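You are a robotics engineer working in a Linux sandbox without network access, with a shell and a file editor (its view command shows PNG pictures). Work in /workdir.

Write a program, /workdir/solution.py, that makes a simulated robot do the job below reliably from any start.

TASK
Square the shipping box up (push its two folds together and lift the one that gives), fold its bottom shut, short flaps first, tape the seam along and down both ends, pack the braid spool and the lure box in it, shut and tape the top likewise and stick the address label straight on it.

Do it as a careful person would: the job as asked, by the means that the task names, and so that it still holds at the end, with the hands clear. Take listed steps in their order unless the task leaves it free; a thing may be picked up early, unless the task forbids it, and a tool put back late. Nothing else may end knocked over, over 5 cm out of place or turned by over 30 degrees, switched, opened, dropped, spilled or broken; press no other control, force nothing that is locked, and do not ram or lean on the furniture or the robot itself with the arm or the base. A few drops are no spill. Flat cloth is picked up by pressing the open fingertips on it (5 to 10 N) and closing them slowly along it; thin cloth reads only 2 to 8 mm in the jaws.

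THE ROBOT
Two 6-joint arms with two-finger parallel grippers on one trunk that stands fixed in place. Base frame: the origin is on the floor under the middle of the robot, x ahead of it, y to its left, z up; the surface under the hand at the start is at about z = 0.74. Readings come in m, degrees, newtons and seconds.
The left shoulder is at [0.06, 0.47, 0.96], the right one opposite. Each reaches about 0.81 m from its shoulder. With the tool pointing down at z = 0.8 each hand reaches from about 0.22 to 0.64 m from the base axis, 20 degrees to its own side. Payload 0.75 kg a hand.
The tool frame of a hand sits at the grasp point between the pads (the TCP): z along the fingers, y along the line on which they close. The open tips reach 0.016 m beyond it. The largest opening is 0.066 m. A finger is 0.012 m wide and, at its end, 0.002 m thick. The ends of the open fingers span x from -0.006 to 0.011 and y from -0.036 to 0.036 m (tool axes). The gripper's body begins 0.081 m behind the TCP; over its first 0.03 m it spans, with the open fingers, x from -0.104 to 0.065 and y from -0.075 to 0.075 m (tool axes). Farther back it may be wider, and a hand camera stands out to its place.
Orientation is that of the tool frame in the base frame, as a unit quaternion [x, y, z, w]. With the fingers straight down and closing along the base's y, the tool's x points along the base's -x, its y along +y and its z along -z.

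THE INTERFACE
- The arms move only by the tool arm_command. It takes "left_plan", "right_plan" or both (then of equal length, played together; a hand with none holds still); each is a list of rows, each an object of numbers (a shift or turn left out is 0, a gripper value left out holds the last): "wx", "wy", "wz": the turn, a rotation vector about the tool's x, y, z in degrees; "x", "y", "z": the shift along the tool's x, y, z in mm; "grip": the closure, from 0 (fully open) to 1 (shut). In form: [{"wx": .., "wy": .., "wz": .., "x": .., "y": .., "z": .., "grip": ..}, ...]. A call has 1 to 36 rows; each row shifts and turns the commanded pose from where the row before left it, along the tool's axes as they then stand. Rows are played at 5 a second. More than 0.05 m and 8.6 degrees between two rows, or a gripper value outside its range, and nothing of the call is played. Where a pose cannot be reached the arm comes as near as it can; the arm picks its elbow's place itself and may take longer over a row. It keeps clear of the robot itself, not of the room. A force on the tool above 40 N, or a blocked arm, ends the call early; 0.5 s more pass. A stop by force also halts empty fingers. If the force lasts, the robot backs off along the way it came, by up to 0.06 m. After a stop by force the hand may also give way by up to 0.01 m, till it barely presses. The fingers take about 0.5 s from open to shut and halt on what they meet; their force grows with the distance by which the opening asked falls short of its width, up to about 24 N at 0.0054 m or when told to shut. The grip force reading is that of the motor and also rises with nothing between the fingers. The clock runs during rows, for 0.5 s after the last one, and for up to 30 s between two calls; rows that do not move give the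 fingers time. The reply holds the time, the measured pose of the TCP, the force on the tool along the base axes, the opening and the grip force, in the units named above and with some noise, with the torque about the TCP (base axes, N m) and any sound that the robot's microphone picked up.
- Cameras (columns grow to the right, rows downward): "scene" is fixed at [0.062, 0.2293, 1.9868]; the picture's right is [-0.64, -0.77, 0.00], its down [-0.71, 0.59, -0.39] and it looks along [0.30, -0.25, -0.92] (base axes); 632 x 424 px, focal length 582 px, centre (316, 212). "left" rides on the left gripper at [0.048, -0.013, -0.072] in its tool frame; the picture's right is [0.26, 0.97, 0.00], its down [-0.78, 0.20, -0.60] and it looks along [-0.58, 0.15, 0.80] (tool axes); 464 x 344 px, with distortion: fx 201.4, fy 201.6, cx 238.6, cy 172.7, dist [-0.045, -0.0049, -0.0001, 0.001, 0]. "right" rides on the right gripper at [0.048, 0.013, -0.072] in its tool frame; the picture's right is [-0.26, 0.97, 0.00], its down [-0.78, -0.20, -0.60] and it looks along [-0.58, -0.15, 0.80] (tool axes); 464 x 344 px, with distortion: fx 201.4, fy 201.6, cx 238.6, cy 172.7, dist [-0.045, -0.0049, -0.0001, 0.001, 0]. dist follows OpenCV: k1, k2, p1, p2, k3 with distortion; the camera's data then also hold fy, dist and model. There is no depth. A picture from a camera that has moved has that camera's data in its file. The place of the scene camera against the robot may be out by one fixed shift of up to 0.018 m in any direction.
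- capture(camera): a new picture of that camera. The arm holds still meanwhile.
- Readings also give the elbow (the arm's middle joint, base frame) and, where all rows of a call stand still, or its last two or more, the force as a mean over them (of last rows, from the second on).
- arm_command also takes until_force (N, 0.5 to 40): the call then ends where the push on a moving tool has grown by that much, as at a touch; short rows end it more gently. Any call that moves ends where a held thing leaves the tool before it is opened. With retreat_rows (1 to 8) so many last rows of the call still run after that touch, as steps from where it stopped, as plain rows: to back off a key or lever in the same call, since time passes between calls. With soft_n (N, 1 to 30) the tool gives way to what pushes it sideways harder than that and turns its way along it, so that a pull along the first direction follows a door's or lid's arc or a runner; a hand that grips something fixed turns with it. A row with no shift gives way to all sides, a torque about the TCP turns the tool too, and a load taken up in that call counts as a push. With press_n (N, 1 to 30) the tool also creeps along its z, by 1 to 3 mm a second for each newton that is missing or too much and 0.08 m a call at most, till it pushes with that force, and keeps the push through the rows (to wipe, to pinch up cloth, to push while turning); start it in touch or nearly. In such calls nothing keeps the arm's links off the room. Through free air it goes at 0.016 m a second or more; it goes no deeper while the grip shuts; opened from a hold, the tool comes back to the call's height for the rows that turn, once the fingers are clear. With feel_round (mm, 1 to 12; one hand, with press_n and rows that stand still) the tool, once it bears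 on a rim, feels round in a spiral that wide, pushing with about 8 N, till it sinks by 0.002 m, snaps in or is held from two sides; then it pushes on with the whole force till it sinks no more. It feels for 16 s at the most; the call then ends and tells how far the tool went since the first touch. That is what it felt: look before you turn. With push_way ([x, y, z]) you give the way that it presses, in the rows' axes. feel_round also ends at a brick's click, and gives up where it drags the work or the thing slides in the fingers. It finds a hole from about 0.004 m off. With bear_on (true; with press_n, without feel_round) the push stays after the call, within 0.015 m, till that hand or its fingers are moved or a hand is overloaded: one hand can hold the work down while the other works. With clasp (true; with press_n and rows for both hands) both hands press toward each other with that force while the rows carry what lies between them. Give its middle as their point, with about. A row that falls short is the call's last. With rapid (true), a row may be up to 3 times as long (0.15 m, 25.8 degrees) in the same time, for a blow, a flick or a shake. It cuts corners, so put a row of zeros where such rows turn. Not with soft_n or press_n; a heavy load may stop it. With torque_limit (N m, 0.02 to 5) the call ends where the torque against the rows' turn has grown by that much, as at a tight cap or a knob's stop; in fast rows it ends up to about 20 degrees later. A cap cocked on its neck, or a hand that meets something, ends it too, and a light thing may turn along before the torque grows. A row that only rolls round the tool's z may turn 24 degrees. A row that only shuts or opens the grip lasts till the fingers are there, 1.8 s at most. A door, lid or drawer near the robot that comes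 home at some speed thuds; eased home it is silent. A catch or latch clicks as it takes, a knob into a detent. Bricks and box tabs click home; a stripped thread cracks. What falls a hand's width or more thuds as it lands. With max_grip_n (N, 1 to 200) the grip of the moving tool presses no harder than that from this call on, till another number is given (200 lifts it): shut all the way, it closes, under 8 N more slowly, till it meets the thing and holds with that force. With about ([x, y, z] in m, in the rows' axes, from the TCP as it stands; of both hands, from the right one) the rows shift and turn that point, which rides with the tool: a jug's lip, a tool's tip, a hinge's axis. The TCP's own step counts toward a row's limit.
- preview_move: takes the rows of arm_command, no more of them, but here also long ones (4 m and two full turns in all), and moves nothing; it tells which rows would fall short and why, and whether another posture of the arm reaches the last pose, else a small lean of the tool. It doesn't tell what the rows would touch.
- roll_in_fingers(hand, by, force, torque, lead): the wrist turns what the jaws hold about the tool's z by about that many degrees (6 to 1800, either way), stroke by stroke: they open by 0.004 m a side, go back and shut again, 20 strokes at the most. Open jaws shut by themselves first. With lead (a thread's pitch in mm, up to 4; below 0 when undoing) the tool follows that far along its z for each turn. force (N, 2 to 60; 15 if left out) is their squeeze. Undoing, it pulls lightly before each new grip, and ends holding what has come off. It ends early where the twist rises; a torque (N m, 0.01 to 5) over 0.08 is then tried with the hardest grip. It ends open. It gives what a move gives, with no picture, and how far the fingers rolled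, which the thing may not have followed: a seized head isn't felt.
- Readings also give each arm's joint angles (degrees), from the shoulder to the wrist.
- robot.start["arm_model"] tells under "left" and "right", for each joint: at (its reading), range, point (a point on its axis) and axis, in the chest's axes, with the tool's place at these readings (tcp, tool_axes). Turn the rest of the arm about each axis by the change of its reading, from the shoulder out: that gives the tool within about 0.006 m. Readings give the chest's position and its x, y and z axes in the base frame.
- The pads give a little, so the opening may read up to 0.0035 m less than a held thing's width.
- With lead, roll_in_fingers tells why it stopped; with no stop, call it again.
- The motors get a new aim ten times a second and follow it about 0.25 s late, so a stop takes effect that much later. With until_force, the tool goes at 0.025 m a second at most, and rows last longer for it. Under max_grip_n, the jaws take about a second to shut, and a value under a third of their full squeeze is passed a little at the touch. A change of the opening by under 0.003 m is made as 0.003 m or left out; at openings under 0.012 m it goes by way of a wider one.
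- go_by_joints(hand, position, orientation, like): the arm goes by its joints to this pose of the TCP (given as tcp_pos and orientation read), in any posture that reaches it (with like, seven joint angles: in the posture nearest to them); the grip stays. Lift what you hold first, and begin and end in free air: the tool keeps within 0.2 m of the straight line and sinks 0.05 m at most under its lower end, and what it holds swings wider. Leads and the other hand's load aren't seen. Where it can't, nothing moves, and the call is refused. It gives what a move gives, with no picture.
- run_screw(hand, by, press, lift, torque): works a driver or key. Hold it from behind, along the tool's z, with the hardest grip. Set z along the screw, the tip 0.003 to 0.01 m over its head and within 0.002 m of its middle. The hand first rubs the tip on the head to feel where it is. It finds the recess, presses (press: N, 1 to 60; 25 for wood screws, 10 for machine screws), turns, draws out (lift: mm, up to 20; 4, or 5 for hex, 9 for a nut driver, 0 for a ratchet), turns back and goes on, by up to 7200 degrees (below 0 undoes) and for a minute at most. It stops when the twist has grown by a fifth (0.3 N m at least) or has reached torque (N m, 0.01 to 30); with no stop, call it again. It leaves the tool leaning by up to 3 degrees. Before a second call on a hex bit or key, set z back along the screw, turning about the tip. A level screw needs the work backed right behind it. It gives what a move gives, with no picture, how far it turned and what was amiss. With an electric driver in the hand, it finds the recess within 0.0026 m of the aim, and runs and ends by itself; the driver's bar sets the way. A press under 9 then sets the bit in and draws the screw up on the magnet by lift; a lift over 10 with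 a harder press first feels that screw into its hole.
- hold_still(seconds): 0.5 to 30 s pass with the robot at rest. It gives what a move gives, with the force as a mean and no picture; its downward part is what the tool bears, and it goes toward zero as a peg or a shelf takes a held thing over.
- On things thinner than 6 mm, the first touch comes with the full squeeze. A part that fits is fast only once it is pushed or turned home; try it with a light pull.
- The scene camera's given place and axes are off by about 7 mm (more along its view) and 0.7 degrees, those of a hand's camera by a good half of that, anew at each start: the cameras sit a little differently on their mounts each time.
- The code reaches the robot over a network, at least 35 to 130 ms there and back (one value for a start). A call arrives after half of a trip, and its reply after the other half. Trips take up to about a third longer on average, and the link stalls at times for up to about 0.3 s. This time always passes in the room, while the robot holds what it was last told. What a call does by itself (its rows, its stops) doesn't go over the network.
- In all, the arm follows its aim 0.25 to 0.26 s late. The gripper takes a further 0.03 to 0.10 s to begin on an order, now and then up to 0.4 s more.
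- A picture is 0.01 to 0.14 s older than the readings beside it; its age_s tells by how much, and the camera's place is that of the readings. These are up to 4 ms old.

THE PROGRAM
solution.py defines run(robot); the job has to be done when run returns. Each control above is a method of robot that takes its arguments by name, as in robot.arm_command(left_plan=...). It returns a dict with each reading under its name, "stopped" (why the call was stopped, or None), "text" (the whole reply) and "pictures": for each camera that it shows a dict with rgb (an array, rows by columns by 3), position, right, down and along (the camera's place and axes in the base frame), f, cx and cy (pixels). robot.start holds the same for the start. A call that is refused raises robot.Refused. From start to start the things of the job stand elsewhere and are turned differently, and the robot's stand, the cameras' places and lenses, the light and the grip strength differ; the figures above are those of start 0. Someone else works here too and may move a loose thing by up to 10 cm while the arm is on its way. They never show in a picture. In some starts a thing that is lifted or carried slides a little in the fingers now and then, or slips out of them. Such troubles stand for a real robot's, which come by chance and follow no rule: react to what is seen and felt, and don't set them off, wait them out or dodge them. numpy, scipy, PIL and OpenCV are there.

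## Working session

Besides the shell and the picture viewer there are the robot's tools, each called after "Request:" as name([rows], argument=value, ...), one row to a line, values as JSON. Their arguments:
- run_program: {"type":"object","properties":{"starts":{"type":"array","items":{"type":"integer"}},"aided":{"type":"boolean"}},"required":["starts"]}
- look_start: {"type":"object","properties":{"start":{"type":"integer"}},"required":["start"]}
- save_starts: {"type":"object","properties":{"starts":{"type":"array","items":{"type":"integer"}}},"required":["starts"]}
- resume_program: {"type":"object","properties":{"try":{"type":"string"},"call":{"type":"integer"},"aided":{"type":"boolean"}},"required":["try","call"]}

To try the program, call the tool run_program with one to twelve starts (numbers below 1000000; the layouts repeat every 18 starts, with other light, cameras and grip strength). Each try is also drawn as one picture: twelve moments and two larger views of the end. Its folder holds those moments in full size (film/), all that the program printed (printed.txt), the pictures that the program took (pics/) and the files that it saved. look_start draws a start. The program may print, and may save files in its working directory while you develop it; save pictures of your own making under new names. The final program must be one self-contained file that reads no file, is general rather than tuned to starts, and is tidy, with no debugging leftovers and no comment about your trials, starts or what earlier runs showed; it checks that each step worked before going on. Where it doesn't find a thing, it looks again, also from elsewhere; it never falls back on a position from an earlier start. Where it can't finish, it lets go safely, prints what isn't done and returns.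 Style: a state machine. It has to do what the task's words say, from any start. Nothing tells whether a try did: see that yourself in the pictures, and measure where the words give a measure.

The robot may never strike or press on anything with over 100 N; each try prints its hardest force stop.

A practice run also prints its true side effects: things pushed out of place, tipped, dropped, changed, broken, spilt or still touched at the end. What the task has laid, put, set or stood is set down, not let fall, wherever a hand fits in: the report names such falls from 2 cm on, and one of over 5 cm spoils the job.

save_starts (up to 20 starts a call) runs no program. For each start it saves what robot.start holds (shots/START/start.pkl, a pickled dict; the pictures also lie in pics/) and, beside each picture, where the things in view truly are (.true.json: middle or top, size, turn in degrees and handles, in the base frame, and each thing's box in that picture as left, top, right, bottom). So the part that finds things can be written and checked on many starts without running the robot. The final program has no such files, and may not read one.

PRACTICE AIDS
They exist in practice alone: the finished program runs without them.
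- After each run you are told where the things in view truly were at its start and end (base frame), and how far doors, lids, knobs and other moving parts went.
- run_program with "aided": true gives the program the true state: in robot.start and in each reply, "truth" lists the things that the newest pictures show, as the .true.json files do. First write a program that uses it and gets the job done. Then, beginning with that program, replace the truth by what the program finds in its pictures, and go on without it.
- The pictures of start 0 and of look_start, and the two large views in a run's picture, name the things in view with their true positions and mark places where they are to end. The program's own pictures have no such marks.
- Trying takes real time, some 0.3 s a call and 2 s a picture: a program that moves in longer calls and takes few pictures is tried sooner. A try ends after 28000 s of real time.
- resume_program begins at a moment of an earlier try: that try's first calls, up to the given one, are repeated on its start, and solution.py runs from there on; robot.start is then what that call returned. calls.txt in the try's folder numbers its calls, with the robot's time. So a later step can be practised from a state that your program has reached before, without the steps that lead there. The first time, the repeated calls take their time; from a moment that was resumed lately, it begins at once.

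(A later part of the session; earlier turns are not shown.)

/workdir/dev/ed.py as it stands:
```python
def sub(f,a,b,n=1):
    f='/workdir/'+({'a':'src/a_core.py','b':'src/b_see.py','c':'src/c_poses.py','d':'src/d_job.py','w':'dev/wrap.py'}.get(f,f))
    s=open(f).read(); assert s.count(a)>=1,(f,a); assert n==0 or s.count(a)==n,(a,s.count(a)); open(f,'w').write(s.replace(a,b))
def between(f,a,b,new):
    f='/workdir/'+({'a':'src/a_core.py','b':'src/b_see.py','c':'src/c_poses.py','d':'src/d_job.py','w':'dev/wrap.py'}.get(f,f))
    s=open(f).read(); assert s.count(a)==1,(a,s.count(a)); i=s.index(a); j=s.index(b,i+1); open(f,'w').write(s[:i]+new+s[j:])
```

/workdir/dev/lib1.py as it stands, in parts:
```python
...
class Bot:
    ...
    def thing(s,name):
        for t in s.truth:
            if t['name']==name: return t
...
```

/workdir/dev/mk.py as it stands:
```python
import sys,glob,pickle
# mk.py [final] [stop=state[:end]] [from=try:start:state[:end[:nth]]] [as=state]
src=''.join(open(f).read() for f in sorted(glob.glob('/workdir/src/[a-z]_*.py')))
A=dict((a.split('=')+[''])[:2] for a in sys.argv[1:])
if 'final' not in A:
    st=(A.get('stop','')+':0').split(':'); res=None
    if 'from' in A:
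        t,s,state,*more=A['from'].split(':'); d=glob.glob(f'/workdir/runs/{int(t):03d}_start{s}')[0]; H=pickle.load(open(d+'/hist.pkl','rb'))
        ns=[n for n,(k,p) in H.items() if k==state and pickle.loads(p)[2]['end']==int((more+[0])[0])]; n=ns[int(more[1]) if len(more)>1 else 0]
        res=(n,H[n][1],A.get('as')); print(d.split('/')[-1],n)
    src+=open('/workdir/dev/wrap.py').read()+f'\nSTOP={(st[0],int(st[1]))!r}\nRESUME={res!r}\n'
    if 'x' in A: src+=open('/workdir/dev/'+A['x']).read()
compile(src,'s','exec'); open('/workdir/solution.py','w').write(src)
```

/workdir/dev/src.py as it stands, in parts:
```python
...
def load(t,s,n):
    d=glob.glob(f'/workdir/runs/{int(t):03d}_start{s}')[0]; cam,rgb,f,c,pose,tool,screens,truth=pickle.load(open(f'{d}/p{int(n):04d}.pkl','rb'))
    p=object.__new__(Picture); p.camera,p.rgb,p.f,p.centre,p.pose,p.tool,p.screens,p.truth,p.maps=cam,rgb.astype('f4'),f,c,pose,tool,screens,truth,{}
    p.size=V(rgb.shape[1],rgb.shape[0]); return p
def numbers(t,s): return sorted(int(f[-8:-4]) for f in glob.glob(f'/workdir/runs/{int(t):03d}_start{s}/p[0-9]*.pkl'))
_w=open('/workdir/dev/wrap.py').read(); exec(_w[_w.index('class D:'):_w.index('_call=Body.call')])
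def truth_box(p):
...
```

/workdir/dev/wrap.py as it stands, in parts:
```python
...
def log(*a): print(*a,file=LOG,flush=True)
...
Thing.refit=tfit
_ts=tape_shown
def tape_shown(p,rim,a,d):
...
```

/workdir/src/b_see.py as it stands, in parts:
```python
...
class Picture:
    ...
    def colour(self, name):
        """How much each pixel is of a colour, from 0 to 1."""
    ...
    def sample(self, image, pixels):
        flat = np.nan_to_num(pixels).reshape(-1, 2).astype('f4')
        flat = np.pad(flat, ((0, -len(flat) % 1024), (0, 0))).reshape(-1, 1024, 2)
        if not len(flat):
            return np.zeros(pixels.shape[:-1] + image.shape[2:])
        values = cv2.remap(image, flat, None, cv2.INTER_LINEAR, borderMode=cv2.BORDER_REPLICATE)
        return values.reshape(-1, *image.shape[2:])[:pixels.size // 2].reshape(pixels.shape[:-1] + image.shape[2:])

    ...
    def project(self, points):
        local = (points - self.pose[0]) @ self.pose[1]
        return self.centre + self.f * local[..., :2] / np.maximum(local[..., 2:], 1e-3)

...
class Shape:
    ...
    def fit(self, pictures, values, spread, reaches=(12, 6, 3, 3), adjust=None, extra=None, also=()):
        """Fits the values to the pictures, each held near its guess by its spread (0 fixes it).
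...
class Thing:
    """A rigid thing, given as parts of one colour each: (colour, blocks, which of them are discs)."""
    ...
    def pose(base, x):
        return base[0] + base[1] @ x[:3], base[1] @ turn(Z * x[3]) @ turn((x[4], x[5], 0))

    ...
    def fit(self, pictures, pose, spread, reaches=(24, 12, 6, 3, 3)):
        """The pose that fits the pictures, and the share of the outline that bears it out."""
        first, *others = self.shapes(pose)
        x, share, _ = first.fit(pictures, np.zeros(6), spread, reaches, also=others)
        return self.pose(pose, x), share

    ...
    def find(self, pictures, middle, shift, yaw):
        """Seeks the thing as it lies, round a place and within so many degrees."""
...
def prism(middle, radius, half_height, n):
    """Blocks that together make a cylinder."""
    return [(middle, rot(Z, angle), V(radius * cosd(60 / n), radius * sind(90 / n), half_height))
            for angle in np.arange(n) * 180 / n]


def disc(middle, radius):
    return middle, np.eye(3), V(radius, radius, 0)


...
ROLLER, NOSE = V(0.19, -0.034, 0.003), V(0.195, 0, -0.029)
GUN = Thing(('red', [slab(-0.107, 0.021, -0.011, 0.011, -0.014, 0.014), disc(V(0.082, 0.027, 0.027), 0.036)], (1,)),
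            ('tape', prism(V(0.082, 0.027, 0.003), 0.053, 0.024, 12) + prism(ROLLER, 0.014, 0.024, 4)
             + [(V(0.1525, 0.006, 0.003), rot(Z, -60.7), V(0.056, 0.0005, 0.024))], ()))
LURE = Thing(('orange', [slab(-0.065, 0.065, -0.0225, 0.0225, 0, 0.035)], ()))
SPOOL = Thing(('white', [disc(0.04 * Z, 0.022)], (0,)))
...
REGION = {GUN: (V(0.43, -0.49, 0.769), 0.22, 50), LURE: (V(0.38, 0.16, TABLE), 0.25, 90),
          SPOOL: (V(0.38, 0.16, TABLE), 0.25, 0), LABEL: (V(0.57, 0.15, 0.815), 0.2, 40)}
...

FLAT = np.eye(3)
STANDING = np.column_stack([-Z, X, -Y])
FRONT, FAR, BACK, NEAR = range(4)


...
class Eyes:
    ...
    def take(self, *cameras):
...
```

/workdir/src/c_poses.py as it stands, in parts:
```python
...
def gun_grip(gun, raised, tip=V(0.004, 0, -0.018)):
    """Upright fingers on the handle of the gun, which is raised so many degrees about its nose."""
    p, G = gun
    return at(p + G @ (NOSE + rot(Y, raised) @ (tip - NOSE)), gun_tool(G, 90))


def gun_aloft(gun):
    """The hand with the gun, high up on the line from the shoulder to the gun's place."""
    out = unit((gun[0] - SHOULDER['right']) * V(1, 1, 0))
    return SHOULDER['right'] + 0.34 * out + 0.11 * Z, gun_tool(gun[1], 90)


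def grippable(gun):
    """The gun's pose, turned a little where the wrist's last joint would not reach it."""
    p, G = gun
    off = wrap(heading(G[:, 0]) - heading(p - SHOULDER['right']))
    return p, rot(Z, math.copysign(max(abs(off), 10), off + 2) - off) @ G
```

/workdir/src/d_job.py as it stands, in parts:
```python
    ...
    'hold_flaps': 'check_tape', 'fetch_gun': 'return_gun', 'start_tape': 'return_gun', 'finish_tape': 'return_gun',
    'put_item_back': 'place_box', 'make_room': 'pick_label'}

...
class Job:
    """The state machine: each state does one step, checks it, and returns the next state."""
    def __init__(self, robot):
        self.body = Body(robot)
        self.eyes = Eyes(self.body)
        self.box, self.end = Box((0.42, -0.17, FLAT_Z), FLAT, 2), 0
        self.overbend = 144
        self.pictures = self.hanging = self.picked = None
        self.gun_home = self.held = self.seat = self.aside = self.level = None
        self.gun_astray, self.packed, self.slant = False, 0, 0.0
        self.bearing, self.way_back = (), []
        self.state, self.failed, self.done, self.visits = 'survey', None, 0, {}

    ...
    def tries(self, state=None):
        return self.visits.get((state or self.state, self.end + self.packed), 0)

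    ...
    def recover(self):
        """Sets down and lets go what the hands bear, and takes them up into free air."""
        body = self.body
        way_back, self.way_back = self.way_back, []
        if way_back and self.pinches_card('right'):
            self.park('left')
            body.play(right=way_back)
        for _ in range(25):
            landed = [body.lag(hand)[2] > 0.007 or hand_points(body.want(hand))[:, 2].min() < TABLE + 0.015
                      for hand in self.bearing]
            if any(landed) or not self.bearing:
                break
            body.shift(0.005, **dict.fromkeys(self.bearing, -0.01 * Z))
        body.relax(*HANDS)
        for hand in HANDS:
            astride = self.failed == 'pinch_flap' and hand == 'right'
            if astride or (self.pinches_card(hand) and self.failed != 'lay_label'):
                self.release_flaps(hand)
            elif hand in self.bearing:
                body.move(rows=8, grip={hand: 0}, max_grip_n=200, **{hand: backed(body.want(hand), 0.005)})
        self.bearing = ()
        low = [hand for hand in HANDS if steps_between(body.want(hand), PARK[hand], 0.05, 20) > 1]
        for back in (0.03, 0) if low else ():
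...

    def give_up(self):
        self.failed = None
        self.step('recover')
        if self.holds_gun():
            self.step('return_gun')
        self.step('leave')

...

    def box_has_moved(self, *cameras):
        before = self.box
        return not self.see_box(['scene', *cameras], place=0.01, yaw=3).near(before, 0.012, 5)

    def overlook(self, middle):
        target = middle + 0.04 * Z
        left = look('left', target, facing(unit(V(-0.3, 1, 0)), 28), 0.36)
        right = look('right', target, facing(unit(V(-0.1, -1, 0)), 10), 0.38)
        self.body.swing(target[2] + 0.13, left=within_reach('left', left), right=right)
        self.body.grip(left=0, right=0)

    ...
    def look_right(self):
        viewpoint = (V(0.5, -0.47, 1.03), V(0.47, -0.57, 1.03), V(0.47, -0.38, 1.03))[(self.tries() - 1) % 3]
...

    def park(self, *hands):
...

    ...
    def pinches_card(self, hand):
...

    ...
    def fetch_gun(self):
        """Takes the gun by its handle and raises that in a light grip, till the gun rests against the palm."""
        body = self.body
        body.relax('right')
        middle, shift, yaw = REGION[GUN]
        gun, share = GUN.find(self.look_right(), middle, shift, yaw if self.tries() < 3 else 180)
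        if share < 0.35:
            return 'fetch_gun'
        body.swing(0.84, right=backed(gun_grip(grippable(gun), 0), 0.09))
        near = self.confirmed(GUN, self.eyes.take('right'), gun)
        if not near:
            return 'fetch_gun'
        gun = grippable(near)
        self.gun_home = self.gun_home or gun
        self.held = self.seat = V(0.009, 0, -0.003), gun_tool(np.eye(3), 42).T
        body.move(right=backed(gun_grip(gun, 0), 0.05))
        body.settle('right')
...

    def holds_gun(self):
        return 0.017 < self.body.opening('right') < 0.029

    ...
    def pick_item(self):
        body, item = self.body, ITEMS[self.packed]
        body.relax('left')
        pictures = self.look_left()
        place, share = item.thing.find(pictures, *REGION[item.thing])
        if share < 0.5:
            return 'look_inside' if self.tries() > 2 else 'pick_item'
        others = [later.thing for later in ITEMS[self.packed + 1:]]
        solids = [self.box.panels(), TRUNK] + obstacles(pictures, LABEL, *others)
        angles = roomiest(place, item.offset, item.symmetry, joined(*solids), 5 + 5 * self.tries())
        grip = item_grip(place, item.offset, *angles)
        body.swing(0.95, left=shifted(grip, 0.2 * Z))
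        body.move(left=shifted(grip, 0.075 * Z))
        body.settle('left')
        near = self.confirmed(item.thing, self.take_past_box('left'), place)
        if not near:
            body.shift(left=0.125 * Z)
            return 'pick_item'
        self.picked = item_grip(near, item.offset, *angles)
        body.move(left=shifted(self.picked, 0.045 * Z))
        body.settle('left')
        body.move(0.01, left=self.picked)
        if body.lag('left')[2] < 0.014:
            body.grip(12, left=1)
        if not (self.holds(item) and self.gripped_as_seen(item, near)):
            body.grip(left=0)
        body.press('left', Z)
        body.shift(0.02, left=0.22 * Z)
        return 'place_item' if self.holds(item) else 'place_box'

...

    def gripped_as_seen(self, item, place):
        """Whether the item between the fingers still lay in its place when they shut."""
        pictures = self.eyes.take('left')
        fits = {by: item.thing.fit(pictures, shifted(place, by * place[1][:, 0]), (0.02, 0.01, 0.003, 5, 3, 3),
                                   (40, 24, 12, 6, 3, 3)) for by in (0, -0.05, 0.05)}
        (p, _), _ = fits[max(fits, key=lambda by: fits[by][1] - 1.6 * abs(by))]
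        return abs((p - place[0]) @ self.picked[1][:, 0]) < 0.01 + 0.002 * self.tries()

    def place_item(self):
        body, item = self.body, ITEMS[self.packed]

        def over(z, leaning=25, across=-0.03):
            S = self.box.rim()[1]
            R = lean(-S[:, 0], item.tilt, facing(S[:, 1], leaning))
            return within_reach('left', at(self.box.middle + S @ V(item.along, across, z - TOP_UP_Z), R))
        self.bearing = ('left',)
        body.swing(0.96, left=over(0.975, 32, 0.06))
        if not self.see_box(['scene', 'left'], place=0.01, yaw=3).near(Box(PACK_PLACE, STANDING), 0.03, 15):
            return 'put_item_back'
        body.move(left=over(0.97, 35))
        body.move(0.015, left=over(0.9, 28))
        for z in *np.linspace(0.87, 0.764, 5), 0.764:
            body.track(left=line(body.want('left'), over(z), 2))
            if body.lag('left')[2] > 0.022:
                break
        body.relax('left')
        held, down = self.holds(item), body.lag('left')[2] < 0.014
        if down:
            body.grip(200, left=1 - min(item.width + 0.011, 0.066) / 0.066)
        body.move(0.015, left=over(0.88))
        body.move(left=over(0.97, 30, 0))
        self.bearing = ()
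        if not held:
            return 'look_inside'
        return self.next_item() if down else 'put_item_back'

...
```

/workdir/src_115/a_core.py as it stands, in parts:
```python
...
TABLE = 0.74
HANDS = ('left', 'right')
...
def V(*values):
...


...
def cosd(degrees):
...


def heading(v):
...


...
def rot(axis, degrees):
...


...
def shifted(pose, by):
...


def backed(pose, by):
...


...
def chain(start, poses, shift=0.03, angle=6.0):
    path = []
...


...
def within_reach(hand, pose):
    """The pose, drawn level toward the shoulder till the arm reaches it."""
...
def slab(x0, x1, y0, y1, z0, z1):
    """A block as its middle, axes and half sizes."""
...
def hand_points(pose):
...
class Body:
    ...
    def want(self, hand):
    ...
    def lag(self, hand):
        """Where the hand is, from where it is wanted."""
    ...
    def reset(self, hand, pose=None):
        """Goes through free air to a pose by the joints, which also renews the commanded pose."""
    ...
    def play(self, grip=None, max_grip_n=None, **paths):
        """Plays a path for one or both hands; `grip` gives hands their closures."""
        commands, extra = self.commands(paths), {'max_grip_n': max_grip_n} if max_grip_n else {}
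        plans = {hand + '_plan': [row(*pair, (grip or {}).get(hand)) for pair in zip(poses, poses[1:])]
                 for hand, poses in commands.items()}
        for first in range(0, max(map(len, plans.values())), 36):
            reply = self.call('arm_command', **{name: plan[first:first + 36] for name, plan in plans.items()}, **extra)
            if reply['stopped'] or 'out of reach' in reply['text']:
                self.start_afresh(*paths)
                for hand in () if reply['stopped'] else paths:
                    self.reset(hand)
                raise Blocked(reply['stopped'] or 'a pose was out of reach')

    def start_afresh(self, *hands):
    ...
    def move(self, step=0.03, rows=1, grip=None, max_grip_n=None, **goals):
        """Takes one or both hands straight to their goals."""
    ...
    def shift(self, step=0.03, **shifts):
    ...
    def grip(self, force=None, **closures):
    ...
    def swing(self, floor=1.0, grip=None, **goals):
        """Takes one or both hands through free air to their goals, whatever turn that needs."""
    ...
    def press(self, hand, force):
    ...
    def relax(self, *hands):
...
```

```bash
cd /workdir; python3 - <<'E'
import sys; sys.path.insert(0,'dev')
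from ed import *
sub('d',"self.body.swing(target[2] + 0.13, left=within_reach('left', left), right=right)\n        self.body.grip(left=0, right=0)","self.body.swing(target[2] + 0.13, dict.fromkeys(HANDS, 0), left=within_reach('left', left), right=right)")
sub('b',"GUN = Thing(('red', [slab(-0.107, 0.021, -0.011, 0.011, -0.014, 0.014), disc(V(0.082, 0.027, 0.027), 0.036)], (1,)),",
"HANDLE = slab(-0.107, 0.021, -0.011, 0.011, -0.014, 0.014)\nGUN = Thing(('red', [HANDLE, disc(V(0.082, 0.027, 0.027), 0.036)], (1,)),")
sub('b',"LURE = Thing(","UPTURNED_GUN = Thing(('red', [HANDLE], ()), ('tape', prism(V(0.082, -0.027, -0.003), 0.053, 0.024, 12), ()))\nLURE = Thing(")
E
cd dev; cat > /tmp/t.py <<'E'
import sys; sys.path.insert(0,'/workdir/dev')
from src import *
for s,a in ((54,537),(54,540),(54,543),(54,421),(39,229),(42,198),(49,192),(55,189),(56,189),(65,190)):
    P=[load(116,s,n) for n in (a,a+1)]
    for F in (GUN,UPTURNED_GUN):
        (p,R),sh=F.find(P,V(0.43,-0.49,0.769),0.22,50); print(p.round(3),round(heading(R[:,0])),round(sh,2),end=' ')
    print()
E
python3 /tmp/t.py
```

```text
[ 0.322 -0.301  0.769] -20 0.1 [ 0.326 -0.278  0.769] -1 0.39 
[ 0.325 -0.279  0.769] -2 0.13 [ 0.326 -0.278  0.769] -1 0.47 
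[ 0.312 -0.278  0.769] -2 0.11 [ 0.326 -0.278  0.769] -1 0.32 
[ 0.363 -0.518  0.769] 9 0.66 [ 0.364 -0.518  0.769] 9 0.35 
[ 0.371 -0.568  0.769] 10 0.6 [ 0.364 -0.545  0.769] 28 0.53 
[ 0.387 -0.546  0.769] -1 0.46 [ 0.384 -0.546  0.769] -1 0.35 
[ 0.396 -0.552  0.769] 15 0.7 [ 0.397 -0.551  0.769] 15 0.37 
[ 0.417 -0.432  0.769] 20 0.62 [ 0.404 -0.409  0.769] 39 0.61 
[ 0.382 -0.51   0.769] 10 0.73 [ 0.38  -0.51   0.769] 10 0.31 
[ 0.423 -0.563  0.769] 10 0.77 [ 0.415 -0.539  0.769] 29 0.6 
```

```bash
cd /workdir; python3 - <<'E'
import sys; sys.path.insert(0,'dev')
from ed import *
sub('b',"UPTURNED_GUN = Thing(('red', [HANDLE], ()), ('tape', prism(V(0.082, -0.027, -0.003), 0.053, 0.024, 12), ()))\n","")
sub('b',"""

FLAT = np.eye(3)
""",'''

def upturned_gun(hand_view, scene):
    """The pose of the gun's handle, if the red hub of the roll shows on the wrong side of that."""
    (p, G), share = Thing(('red', [HANDLE], ())).find([hand_view, scene], REGION[GUN][0], 0.28, 60)
    usual, wrong = scene.sample(scene.colour('red'),
                                scene.project(p + V((0.082, 0.04, 0.027), (0.082, -0.048, 0.027)) @ G.T))
    return (p, G) if share > 0.5 and wrong > usual + 0.5 else None


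FLAT = np.eye(3)
''')
sub('c',"""def gun_aloft(gun):""",'''def gun_by_end(gun, raised, turned=0.0):
    """Upright fingers on the handle's end, where the gun can swing through between them. They drag its nose."""
    p, R = gun_grip(gun, raised, V(-0.055, 0, 0))
    return within_reach('right', (p - 0.014 * Z - 0.04 * cosd(raised) * gun[1][:, 0], rot(Z, turned) @ R))


def gun_aloft(gun):''')
sub('d',"""        gun, share = GUN.find(self.look_right(), middle, shift, yaw if self.tries() < 3 else 180)
        if share < 0.35:
            return 'fetch_gun'
""","""        pictures = self.look_right()
        gun, share = GUN.find(pictures, middle, shift, yaw if self.tries() < 3 else 180)
        if share < 0.35:
            self.upturned = upturned_gun(*pictures)
            if self.upturned and self.gun_home and self.tries('right_gun') < 2:
                return 'right_gun'
            return 'check_tape' if self.gun_astray and self.tries() > 5 else 'fetch_gun'
""")
sub('d',"self.gun_home = self.held = self.seat","self.gun_home = self.upturned = self.held = self.seat")
sub('d',"""    def holds_gun(self):
""",'''    def right_gun(self):
        """Stands a gun that has fallen on its wrong side up on its nose, turns it round and lays it down again."""
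        body, (p, G) = self.body, self.upturned
        start, goal = (p + 0.04 * G[:, 0], G), grippable((V(0.35, *self.gun_home[0][1:]), self.gun_home[1]))
        up = [gun_by_end(start, raised, 180) for raised in range(0, 91, 3)]
        down = [gun_by_end(goal, raised) for raised in range(90, -1, -3)]
        body.swing(0.9, {'right': 0.3}, right=backed(up[0], 0.1))
        body.move(0.015, right=up[0])
        body.grip(10, right=1)
        self.bearing = ('right',)
        body.press('right', 2 * Z)
        body.play(right=up + [backed(up[-1], 0.025)])
        body.swing(0.9, right=backed(down[0], 0.025))
        body.play(right=chain(body.want('right'), down, 0.008))
        body.relax('right')
        body.grip(200, right=0.3)
        self.bearing = ()
        body.shift(right=0.1 * Z)
        return 'fetch_gun'

    def holds_gun(self):
''')
sub('d',"'put_item_back': 'place_box', 'make_room': 'pick_label'}","'right_gun': 'fetch_gun', 'put_item_back': 'place_box', 'make_room': 'pick_label'}")
E
python3 dev/mk.py from=116:54:check_gun:1:1
```

```text
116_start54 533
```

Request:
resume_program(try="116_start54", call=533, aided=true)

```text
start 54: the program ran to its end; ended at 1095 s after 32 calls; force stops 0; side effects: order gun is still touched; picture: runs/117_start54/film.png
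truly, at the start (base frame, m): braid spool middle [0.358, 0.067, 0.76], turned -87.0 degrees; shipping box inside top [0.355, -0.09, 0.828], turned -90.0 degrees; lure box middle [0.29, 0.14, 0.757], turned -87.0 degrees; address label middle [0.52, 0.14, 0.815], turned -90.0 degrees; shipping box front bottom flap middle [0.306, -0.09, 0.742], turned to 0.0 degrees (shut 90.0, open 0.0); shipping box left bottom flap middle [0.31, -0.055, 0.749], turned to 0.0 degrees (shut 90.0, open 0.0); shipping box left wall middle [0.4, -0.055, 0.749], turned to 2.0 degrees (shut 90.0, open 0.0); shipping box back bottom flap middle [0.306, -0.26, 0.752], turned to 0.0 degrees (shut 90.0, open 0.0); shipping box back wall middle [0.4, -0.26, 0.752], turned to 178.0 degrees (shut 90.0, open 0.0); label feeder middle [0.546, 0.14, 0.777], turned -90.0 degrees; shipping box left top flap middle [0.49, -0.055, 0.749], turned to 0.0 degrees (shut 90.0, open 0.0); shipping box front top flap middle [0.494, -0.09, 0.742], turned to 0.0 degrees (shut 90.0, open 0.0); shipping box back top flap middle [0.494, -0.26, 0.752], turned to 0.0 degrees (shut 90.0, open 0.0); black crank grip middle [0.43, 0.485, 0.766], turned -90.0 degrees
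truly, at the end (base frame, m): shipping box middle [0.441, -0.034, 0.792], turned -32.0 degrees; braid spool middle [0.374, -0.122, 0.765], turned -178.0 degrees; shipping box inside top [0.395, -0.108, 0.748], turned -32.0 degrees; lure box middle [0.448, -0.134, 0.765], turned -119.0 degrees; address label middle [0.52, 0.14, 0.815], turned -90.0 degrees; red tape gun middle [0.308, -0.533, 0.954], turned 121.0 degrees; black crank grip middle [0.43, 0.485, 0.766], turned -90.0 degrees; flanged drag sleeve middle [0.43, 0.57, 0.759], turned -90.0 degrees; gold cap nut middle [0.5, 0.5, 0.757], turned -90.0 degrees; black drag washer middle [0.5, 0.57, 0.759], turned -90.0 degrees; parts board middle [0.505, 0.585, 0.751], turned -90.0 degrees; crank arm middle [0.573, 0.51, 0.772], turned 180.0 degrees; shipping box back wall middle [0.354, -0.185, 0.792], turned to 92.0 degrees (shut 90.0, open 0.0); shipping box back top flap middle [0.377, -0.148, 0.843], turned to 90.2 degrees (shut 90.0, open 0.0)
truly, parts that move: shipping box front bottom flap turns from 90 (shut) to 0 (open) degrees: 0 at the start, -10.8 to 90.3 on the way, 90 at the end; shipping box left bottom flap turns from 90 (shut) to 0 (open) degrees: 0 at the start, 0 to 144.3 on the way, 89.7 at the end; shipping box left wall turns from 90 (shut) to 0 (open) degrees: 2 at the start, 2 to 135 on the way, 88 at the end; shipping box back bottom flap turns from 90 (shut) to 0 (open) degrees: 0 at the start, -11.3 to 90.3 on the way, 90 at the end; shipping box back wall turns from 90 (shut) to 0 (open) degrees: 178 at the start, 45 to 178 on the way, 92 at the end; shipping box left top flap turns from 90 (shut) to 0 (open) degrees: 0 at the start, -1.4 to 143.3 on the way, 90 at the end; shipping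 box front top flap turns from 90 (shut) to 0 (open) degrees: 0 at the start, 0 to 90.3 on the way, 90.3 at the end; shipping box back top flap turns from 90 (shut) to 0 (open) degrees: 0 at the start, -1.7 to 90.3 on the way, 90.2 at the end
Trouble in right_gun: a pose was out of reach
Trouble in recover: it found no way there; nothing moved
Trouble in recover: it found no way there; nothing moved
Trouble in recover: it found no way there; nothing moved
Trouble in recover: it found no way there; nothing moved
Trouble in recover: it found no way there; nothing moved
Trouble in recover: it found no way there; nothing moved
Trouble in return_gun: a pose was out of reach
Not done: tape the top, stick the label on, put the tape gun back
```

```bash
cd /workdir; grep -v "cap \|fit " runs/117_start54/log.txt | cut -c1-230 | sed 's/||.*//' | head -40
```

```text
== check_gun end 1 at call 533 cpu 1
#534 t1018 |r 365 -516 867 e 1 1 0 F 1 -0 2 w66.0 g0 
      thing 360 -518 769 9
== fetch_gun end 1 at call 535 cpu 2
#536 t1022 |r 469 -380 1030 e -1 0 0 F -7 -1 -2 w66.0 g0 LIMr -4 
      thing 321 -302 769 -21
      thing 325 -279 769 -2
== right_gun end 1 at call 538 cpu 7
#539 t1035 |r 343 -283 917 e 72 -6 46 F 5 3 -1 w46.1 g0 LIMr -1 
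#540 t1039 |r 270 -276 871 e 0 1 0 F 1 0 2 w46.1 g0
#541 t1041 |r 271 -275 771 e 1 2 0 F 2 0 2 w46.1 g0
#542 t1044 |r 269 -276 769 e -1 1 -2 F 1 0 1 w22.1 g9 GUN -54 -1 5 psi -94 de 0
#543 t1051 |r 580 -292 1013 e 0 0 -4 F 13 4 4 w22.3 g11 GUN 9 7 72 psi 2 de -2 Q 218 -19 -90 tilt -3 off 1 LIMr -2 
#544 t1059 |r 588 -417 1013 e 17 64 -4 F 18 2 1 w22.3 g10 GUN 5 2 70 psi 2 de -2 Q 367 -135 -89 tilt 1 off 2 LIMr -2 
#545 t1063 |r 572 -479 1012 e 1 2 -5 F 14 1 -0 w22.3 g11 GUN 5 1 69 psi 2 de -2 Q 386 -237 -89 tilt 3 off -0 
#546 t1071 |r 351 -516 932 e 95 17 161 F 7 0 -2 w23.1 g9 GUN 47 4 46 psi 48 de -5 
#547 t1077 |r 262 -532 795 e 6 2 24 F 2 0 1 w23.0 g9 GUN 59 3 15 psi 85 de -2 
    !! None ["right hand out of reach, approached as far as the arm can: row 25 (row 25: the arm would meet the robot's body; short by 0.004 m and 0.0 degrees)"]
#548 t1078 |r 261 -532 793 e -1 0 -2 F -0 -0 1 w23.0 g9 GUN 59 3 15 psi 86 de -2
   TROUBLE in right_gun
== recover end 1 at call 548 cpu 7
#549 t1078 |r 261 -532 792 e -1 0 7 F 0 0 2 w23.0 g9 GUN 59 3 15 psi 86 de -2
    !! None ["right hand out of reach, approached as far as the arm can: row 2 (row 2: the arm would meet the robot's body; short by 0.003 m and 0.0 degrees)"]
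   TROUBLE in recover
== recover end 1 at call 549 cpu 7
#550 t1079 |r 261 -532 792 e 0 0 10 F 1 -0 2 w23.0 g8 GUN 59 3 15 psi 86 de -2
    !! None ["right hand out of reach, approached as far as the arm can: row 1 (row 1: the arm would meet the robot's body; short by 0.003 m and 0.0 degrees)"]
   TROUBLE in recover
== recover end 1 at call 550 cpu 7
#551 t1080 |r 261 -532 792 e 0 0 10 F 0 0 1 w23.0 g9 GUN 59 3 15 psi 86 de -2
    !! None ["right hand out of reach, approached as far as the arm can: row 1 (row 1: the arm would meet the robot's body; short by 0.003 m and 0.0 degrees)"]
   TROUBLE in recover
== recover end 1 at call 551 cpu 7
#552 t1081 |r 261 -532 792 e 0 0 10 F 0 0 1 w23.0 g9 GUN 59 3 15 psi 86 de -2
    !! None ["right hand out of reach, approached as far as the arm can: row 1 (row 1: the arm would meet the robot's body; short by 0.003 m and 0.0 degrees)"]
   TROUBLE in recover
== recover end 1 at call 552 cpu 7
#553 t1082 |r 261 -532 792 e 0 0 10 F 0 0 1 w23.0 g8 GUN 59 3 15 psi 86 de -2
    !! None ["right hand out of reach, approached as far as the arm can: row 1 (row 1: the arm would meet the robot's body; short by 0.003 m and 0.0 degrees)"]
   TROUBLE in recover
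```

```bash
cd /workdir; python3 - <<'E'
import sys; sys.path.insert(0,'dev')
from ed import *
sub('a',"""                for hand in () if reply['stopped'] else paths:
                    self.reset(hand)
""","""                for hand in () if reply['stopped'] else paths:
                    with contextlib.suppress(self.robot.Refused):
                        self.reset(hand)
""")
sub('d','''        body = self.body
        way_back, self.way_back = self.way_back, []
        if way_back and self.pinches_card('right'):
            self.park('left')
            body.play(right=way_back)
        for _ in range(25):
            landed = [body.lag(hand)[2] > 0.007 or hand_points(body.want(hand))[:, 2].min() < TABLE + 0.015
                      for hand in self.bearing]
            if any(landed) or not self.bearing:
                break
            body.shift(0.005, **dict.fromkeys(self.bearing, -0.01 * Z))
        body.relax(*HANDS)
''','''        body = self.body
        with contextlib.suppress(Blocked):
            self.set_down()
        body.relax(*HANDS)
''')
sub('d',"""    def give_up(self):
""",'''    def set_down(self):
        body = self.body
        way_back, self.way_back = self.way_back, []
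        if way_back and self.pinches_card('right'):
            self.park('left')
            body.play(right=way_back)
        while self.bearing and all(body.lag(hand)[2] < 0.007 and hand_points(body.want(hand))[:, 2].min() > 0.755
                                   for hand in self.bearing):
            body.shift(0.005, **dict.fromkeys(self.bearing, -0.01 * Z))

    def give_up(self):
''')
sub('d',"V(0.35, *self.gun_home[0][1:])","V(0.39, *self.gun_home[0][1:])")
E
python3 dev/mk.py from=116:54:check_gun:1:1
```

```text
116_start54 533
```

Request:
resume_program(try="116_start54", call=533, aided=true)

```text
start 54: the program ran to its end; ended at 1248 s after 102 calls; force stops 0; side effects: none; picture: runs/118_start54/film.png
truly, at the start (base frame, m): braid spool middle [0.358, 0.067, 0.76], turned -87.0 degrees; shipping box inside top [0.355, -0.09, 0.828], turned -90.0 degrees; lure box middle [0.29, 0.14, 0.757], turned -87.0 degrees; address label middle [0.52, 0.14, 0.815], turned -90.0 degrees; shipping box front bottom flap middle [0.306, -0.09, 0.742], turned to 0.0 degrees (shut 90.0, open 0.0); shipping box left bottom flap middle [0.31, -0.055, 0.749], turned to 0.0 degrees (shut 90.0, open 0.0); shipping box left wall middle [0.4, -0.055, 0.749], turned to 2.0 degrees (shut 90.0, open 0.0); shipping box back bottom flap middle [0.306, -0.26, 0.752], turned to 0.0 degrees (shut 90.0, open 0.0); shipping box back wall middle [0.4, -0.26, 0.752], turned to 178.0 degrees (shut 90.0, open 0.0); label feeder middle [0.546, 0.14, 0.777], turned -90.0 degrees; shipping box left top flap middle [0.49, -0.055, 0.749], turned to 0.0 degrees (shut 90.0, open 0.0); shipping box front top flap middle [0.494, -0.09, 0.742], turned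 to 0.0 degrees (shut 90.0, open 0.0); shipping box back top flap middle [0.494, -0.26, 0.752], turned to 0.0 degrees (shut 90.0, open 0.0); black crank grip middle [0.43, 0.485, 0.766], turned -90.0 degrees
truly, at the end (base frame, m): shipping box middle [0.442, -0.031, 0.792], turned -33.0 degrees; address label middle [0.42, -0.074, 0.845], turned -124.0 degrees; black crank grip middle [0.43, 0.485, 0.766], turned -90.0 degrees; red tape gun middle [0.42, -0.492, 0.769], turned 9.0 degrees; flanged drag sleeve middle [0.43, 0.57, 0.759], turned -90.0 degrees; gold cap nut middle [0.5, 0.5, 0.757], turned -90.0 degrees; black drag washer middle [0.5, 0.57, 0.759], turned -90.0 degrees; parts board middle [0.505, 0.585, 0.751], turned -90.0 degrees; crank arm middle [0.573, 0.51, 0.772], turned 180.0 degrees; shipping box back wall middle [0.354, -0.181, 0.792], turned to 92.0 degrees (shut 90.0, open 0.0); shipping box back top flap middle [0.377, -0.144, 0.843], turned to 90.2 degrees (shut 90.0, open 0.0)
truly, parts that move: shipping box front bottom flap turns from 90 (shut) to 0 (open) degrees: 0 at the start, 0 to 0 on the way, 0 at the end; shipping box left bottom flap turns from 90 (shut) to 0 (open) degrees: 0 at the start, 0 to 0 on the way, 0 at the end; shipping box left wall turns from 90 (shut) to 0 (open) degrees: 2 at the start, 2 to 88 on the way, 88 at the end; shipping box back bottom flap turns from 90 (shut) to 0 (open) degrees: 0 at the start, 0 to 90 on the way, 90 at the end; shipping box back wall turns from 90 (shut) to 0 (open) degrees: 178 at the start, 92 to 178 on the way, 92 at the end; shipping box left top flap turns from 90 (shut) to 0 (open) degrees: 0 at the start, 0 to 90 on the way, 90 at the end; shipping box front top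 flap turns from 90 (shut) to 0 (open) degrees: 0 at the start, 0 to 90.3 on the way, 90.3 at the end; shipping box back top flap turns from 90 (shut) to 0 (open) degrees: 0 at the start, 0 to 90.2 on the way, 90.2 at the end
The box is packed, taped and labelled.
```

```bash
cd /workdir; dev/S 118 | sed 's/(LIM.-[0-9]*) //g; s/| .*//' | cut -c1-600; python3 dev/mk.py from=116:59:pick_item:1:0 stop=shut_end:1
```

```text
54: ChGu533 FeGu535 RiGu538 FeGu549 ReGu561 ChGu571 ChTa573 PiLa578 LaLa595 PrLa615 Le634 #635 
116_start59 307
```

Request:
resume_program(try="116_start59", call=307, aided=true)

```text
start 59: the program ran to its end; ended at 798 s after 91 calls; force stops 0; side effects: none; picture: runs/119_start59/film.png
truly, at the start (base frame, m): shipping box middle [0.385, -0.166, 0.742], turned -77.0 degrees; braid spool middle [0.399, 0.04, 0.76], turned 93.0 degrees; shipping box inside top [0.341, -0.176, 0.828], turned -77.0 degrees; lure box middle [0.338, 0.146, 0.757], turned -33.0 degrees; address label middle [0.56, 0.111, 0.815], turned -92.0 degrees; shipping box left wall middle [0.377, -0.132, 0.749], turned to 2.0 degrees (shut 90.0, open 0.0); shipping box left bottom flap middle [0.289, -0.152, 0.749], turned to 0.0 degrees (shut 90.0, open 0.0); shipping box front bottom flap middle [0.293, -0.187, 0.742], turned to 0.0 degrees (shut 90.0, open 0.0); shipping box left top flap middle [0.464, -0.112, 0.749], turned to 0.0 degrees (shut 90.0, open 0.0); shipping box front top flap middle [0.476, -0.145, 0.742], turned to 0.0 degrees (shut 90.0, open 0.0); shipping box back wall middle [0.423, -0.332, 0.752], turned to 178.0 degrees (shut 90.0, open 0.0); shipping box back bottom flap middle [0.331, -0.353, 0.752], turned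 to 0.0 degrees (shut 90.0, open 0.0); shipping box back top flap middle [0.514, -0.311, 0.752], turned to 0.0 degrees (shut 90.0, open 0.0); label feeder middle [0.586, 0.11, 0.777], turned -92.0 degrees; leaflet middle [0.725, -0.243, 0.873], turned -92.0 degrees; red tape gun middle [0.414, -0.545, 0.769], turned 7.0 degrees
truly, at the end (base frame, m): shipping box middle [0.359, 0.004, 0.792], turned 0.0 degrees; braid spool middle [0.356, -0.108, 0.764], turned 96.0 degrees; shipping box inside top [0.36, -0.083, 0.748], turned 0.0 degrees; lure box middle [0.417, -0.081, 0.765], turned 90.0 degrees; address label middle [0.56, 0.111, 0.815], turned -92.0 degrees; shipping box front top flap middle [0.359, 0.003, 0.886], turned to 1.1 degrees (shut 90.0, open 0.0); shipping box back top flap middle [0.367, -0.169, 0.886], turned to 0.9 degrees (shut 90.0, open 0.0); shipping box left top flap middle [0.24, -0.084, 0.882], turned to -1.2 degrees (shut 90.0, open 0.0); shipping box right top flap middle [0.484, -0.082, 0.882], turned to 0.6 degrees (shut 90.0, open 0.0); shipping box back wall middle [0.367, -0.17, 0.792], turned to 92.3 degrees (shut 90.0, open 0.0); shipping box left wall middle [0.241, -0.084, 0.792], turned to 87.7 degrees (shut 90.0, open 0.0); shipping box right wall middle [0.485, -0.082, 0.792], turned to 87.7 degrees (shut 90.0, open 0.0); shipping box front bottom flap middle [0.359, -0.039, 0.742], turned to 90.2 degrees (shut 90.0, open 0.0); shipping box left bottom flap middle [0.284, -0.082, 0.746], turned to 89.9 degrees (shut 90.0, open 0.0); shipping box back bottom flap middle [0.367, -0.127, 0.742], turned to 90.1 degrees (shut 90.0, open 0.0); shipping box right bottom flap middle [0.442, -0.084, 0.746], turned to 89.9 degrees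 (shut 90.0, open 0.0)
truly, parts that move: shipping box left wall turns from 90 (shut) to 0 (open) degrees: 2 at the start, 2 to 135 on the way, 87.7 at the end; shipping box left bottom flap turns from 90 (shut) to 0 (open) degrees: 0 at the start, 0 to 144.6 on the way, 89.9 at the end; shipping box front bottom flap turns from 90 (shut) to 0 (open) degrees: 0 at the start, -10.5 to 90.3 on the way, 90.2 at the end; shipping box left top flap turns from 90 (shut) to 0 (open) degrees: 0 at the start, -1.3 to 0 on the way, -1.2 at the end; shipping box front top flap turns from 90 (shut) to 0 (open) degrees: 0 at the start, 0 to 6.8 on the way, 1.1 at the end; shipping box back wall turns from 90 (shut) to 0 (open) degrees: 178 at the start, 45 to 178 on the way, 92.3 at the end; shipping box back bottom flap turns from 90 (shut) to 0 (open) degrees: 0 at the start, -11.5 to 90.3 on the way, 90.1 at the end; shipping box back top flap turns from 90 (shut) to 0 (open) degrees: 0 at the start, -1.3 to 3.3 on the way, 0.9 at the end
Not done: fold the top shut, tape the top, stick the label on
```

```bash
cd /workdir; dev/S 119 | sed 's/(LIM.-[0-9]*) //g; s/| .*//' | cut -c1-600; C=120 dev/R 119 59 313 400 | sed 's/||.*//; s/LIM. -*[0-9]*//' | grep -v "|r\|seen\|TAPE"
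```

```text
59: PiIt307 PlBo321 (T-60,0,Fa) PiIt326 PlIt340 PiIt354 PlBo366 (T-60,0,Fa) PiIt371 PlIt384 ShEn398 #398 
#313 |l 360 128 845 e 0 0 0
      thing 340 142 740 -34
#315 |l 360 128 816 e 0 -1 2 L 391 120 758 y-35 t0 
#316 |l 360 129 815 e 1 0 0 L 399 117 757 y-34 t0
#317 |l 361 130 771 e 1 1 1
#318 |l 361 130 770 e 2 1 0 w44.3 L 397 111 758 y-31 t0
#320 |l 361 130 770 e 1 1 0 L 397 111 757 y-31 t0
#321 |l 361 130 990 e 2 1 0 
== place_box end 1
== pick_item end 1
#327 |l 301 344 1017 e 1 1 0 
      thing 399 106 740 -31
      thing 561 104 815 -3
      thing 402 38 740 0
#330 |l 380 118 972 e 1 0 2  
#331 |l 381 119 848 e 2 1 3
#332 |l 379 118 844 e -1 0 -1
      thing 402 106 740 -31
#334 |l 380 117 815 e -2 -1 1 
#335 |l 385 120 815 e 3 2 0
#336 |l 381 119 814 e -1 1 -1
#337 |l 381 118 769 e -1 1 -1
#338 |l 380 119 766 e -2 1 -3 w44.0 L 397 111 758 y-31 t0
#340 |l 389 108 981 e 7 -10 -8 w44.0  L 406 100 974 y-32 t4 
== place_item end 1
#341 |l 409 -17 984 e 0 1 -5 w44.0  L 410 10 972 y89 t10
#344 |l 408 -108 984 e -1 0 1 w44.0  L 410 -82 971 y88 t13
#345 |l 410 -109 919 e 0 0 5 w44.0  L 411 -81 909 y90 t9
#346 |l 407 -106 886 e 0 1 2 w44.0  L 409 -77 877 y90 t8
#347 |l 406 -106 854 e -3 4 -4 w44.0  L 408 -77 846 y90 t7
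#348 |l 406 -105 829 e -3 5 -3 w44.0  L 408 -76 820 y90 t7
#349 |l 406 -107 802 e -3 3 -3 w44.0  L 407 -78 793 y90 t7
#350 |l 405 -109 776 e -4 1 -2 w44.0  L 406 -80 768 y89 t7
#351 |l 405 -110 774 e -4 0 -4 w44.0  L 407 -81 766 y90 t7 
#352 |l 406 -109 774 e -3 1 -5 w56.1  L 409 -81 765 y90 t0
#353 |l 404 -105 887 e -1 0 -7 w56.1  
#354 |l 408 -79 977 e -1 0 -6 w56.1  
== pick_item end 1
#355 |l 361 244 1016 e 1 1 -2 
      thing 402 37 740 0
      thing 561 104 815 -3
#358 |l 402 42 969 e 0 1 -1 
#359 |l 403 42 845 e 1 1 1 
#360 |l 401 41 844 e 0 0 0
      thing 402 36 740 0
#362 |l 401 41 815 e 0 1 1 
#363 |l 401 40 815 e -1 0 0
#364 |l 406 24 797 e 4 -16 27 
#365 |l 406 23 796 e 4 -17 27 
#366 |l 400 37 987 e -2 -3 -3 
== place_box end 1
== pick_item end 1
#372 |l 302 344 1016 e 2 0 -1 
      thing 402 37 740 0
      thing 561 104 815 -3
#375 |l 401 44 966 e 0 0 -1 
#376 |l 402 44 842 e 1 0 -1 
      thing 401 37 740 0
#378 |l 401 42 812 e -1 -2 -1 
#379 |l 401 45 810 e 0 1 -3
#380 |l 400 45 809 e -1 1 -3
#381 |l 401 45 768 e 0 1 1
#382 |l 402 45 767 e 1 1 0 w50.2 B 401 42 760 y93 t0
#384 |l 403 46 985 e 2 2 -3 w50.2 B 402 42 978 y93 t0 
== place_item end 1
#385 |l 350 -18 990 e -1 1 2 w50.2 B 349 -22 983 y93 t7 
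#388 |l 350 -108 986 e -2 1 3 w50.2 B 350 -112 978 y93 t4
#389 |l 352 -108 917 e 1 3 3 w50.2 B 352 -111 909 y93 t11
#390 |l 351 -110 889 e 0 2 4 w50.2 B 351 -112 880 y93 t14
#391 |l 350 -110 857 e -1 2 -1 w50.2 B 350 -112 848 y93 t14
#392 |l 349 -109 831 e -2 2 0 w50.2 B 349 -112 822 y93 t14
#393 |l 349 -109 803 e -3 2 -2 w50.2 B 349 -111 794 y93 t14
#394 |l 350 -110 780 e -1 1 2 w50.2 B 350 -112 771 y93 t14
#395 |l 350 -110 780 e -1 1 1 w50.2
#396 |l 349 -110 778 e -2 2 -1 B 352 -107 766 y97 t4 L 417 -81 765 y90 t0 
#397 |l 350 -109 889 e -1 2 -5 B 356 -108 764 y96 t0 
#398 |l 351 -78 980 e 0 3 -4
== shut_end end 1
```

```bash
cd /workdir; python3 - <<'E'
import sys; sys.path.insert(0,'dev')
from ed import *
s=open('src/d_job.py').read()
a=s.index("    def gripped_as_seen"); b=s.index("    def place_item")
open('src/d_job.py','w').write(s[:a]+s[b:])
sub('d',"""    def box_has_moved(self""",'''    def gripped_as_seen(self, hand, thing, pose):
        """Whether the thing between the fingers still lay at its pose when they shut."""
        pictures = self.eyes.take(hand)
        fits = {by: thing.fit(pictures, shifted(pose, by * pose[1][:, 0]), (0.02, 0.01, 0.003, 5, 3, 3),
                              (40, 24, 12, 6, 3, 3)) for by in (0, -0.05, 0.05)}
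        (p, _), _ = fits[max(fits, key=lambda by: fits[by][1] - 1.6 * abs(by))]
        return abs((p - pose[0]) @ pictures[0].tool[1][:, 0]) < 0.01 + 0.002 * self.tries()

    def box_has_moved(self''')
sub('d',"self.gripped_as_seen(item, near)","self.gripped_as_seen('left', item.thing, near)")
sub('d',"""        body.grip(10, right=1)
        if not self.holds_gun():
""","""        body.grip(10, right=1)
        if not (self.holds_gun() and self.gripped_as_seen('right', GUN, gun)):
""")
sub('w',"_ts=tape_shown","""_gas=Job.gripped_as_seen
def gas(self,hand,thing,pose):
    f=thing.fit; o=[]
    def g(*a):
        r=f(*a); o.append(f"{(r[0][0]-pose[0])@pose[1][:,0]*1000:.0f}/{r[1]:.2f}"); return r
    thing.fit=g; r=_gas(self,hand,thing,pose); del thing.fit; log('      GAS',hand,*o,r); return r
Job.gripped_as_seen=gas
_ts=tape_shown""")
E
python3 dev/mk.py
```

```text
(no output)
```

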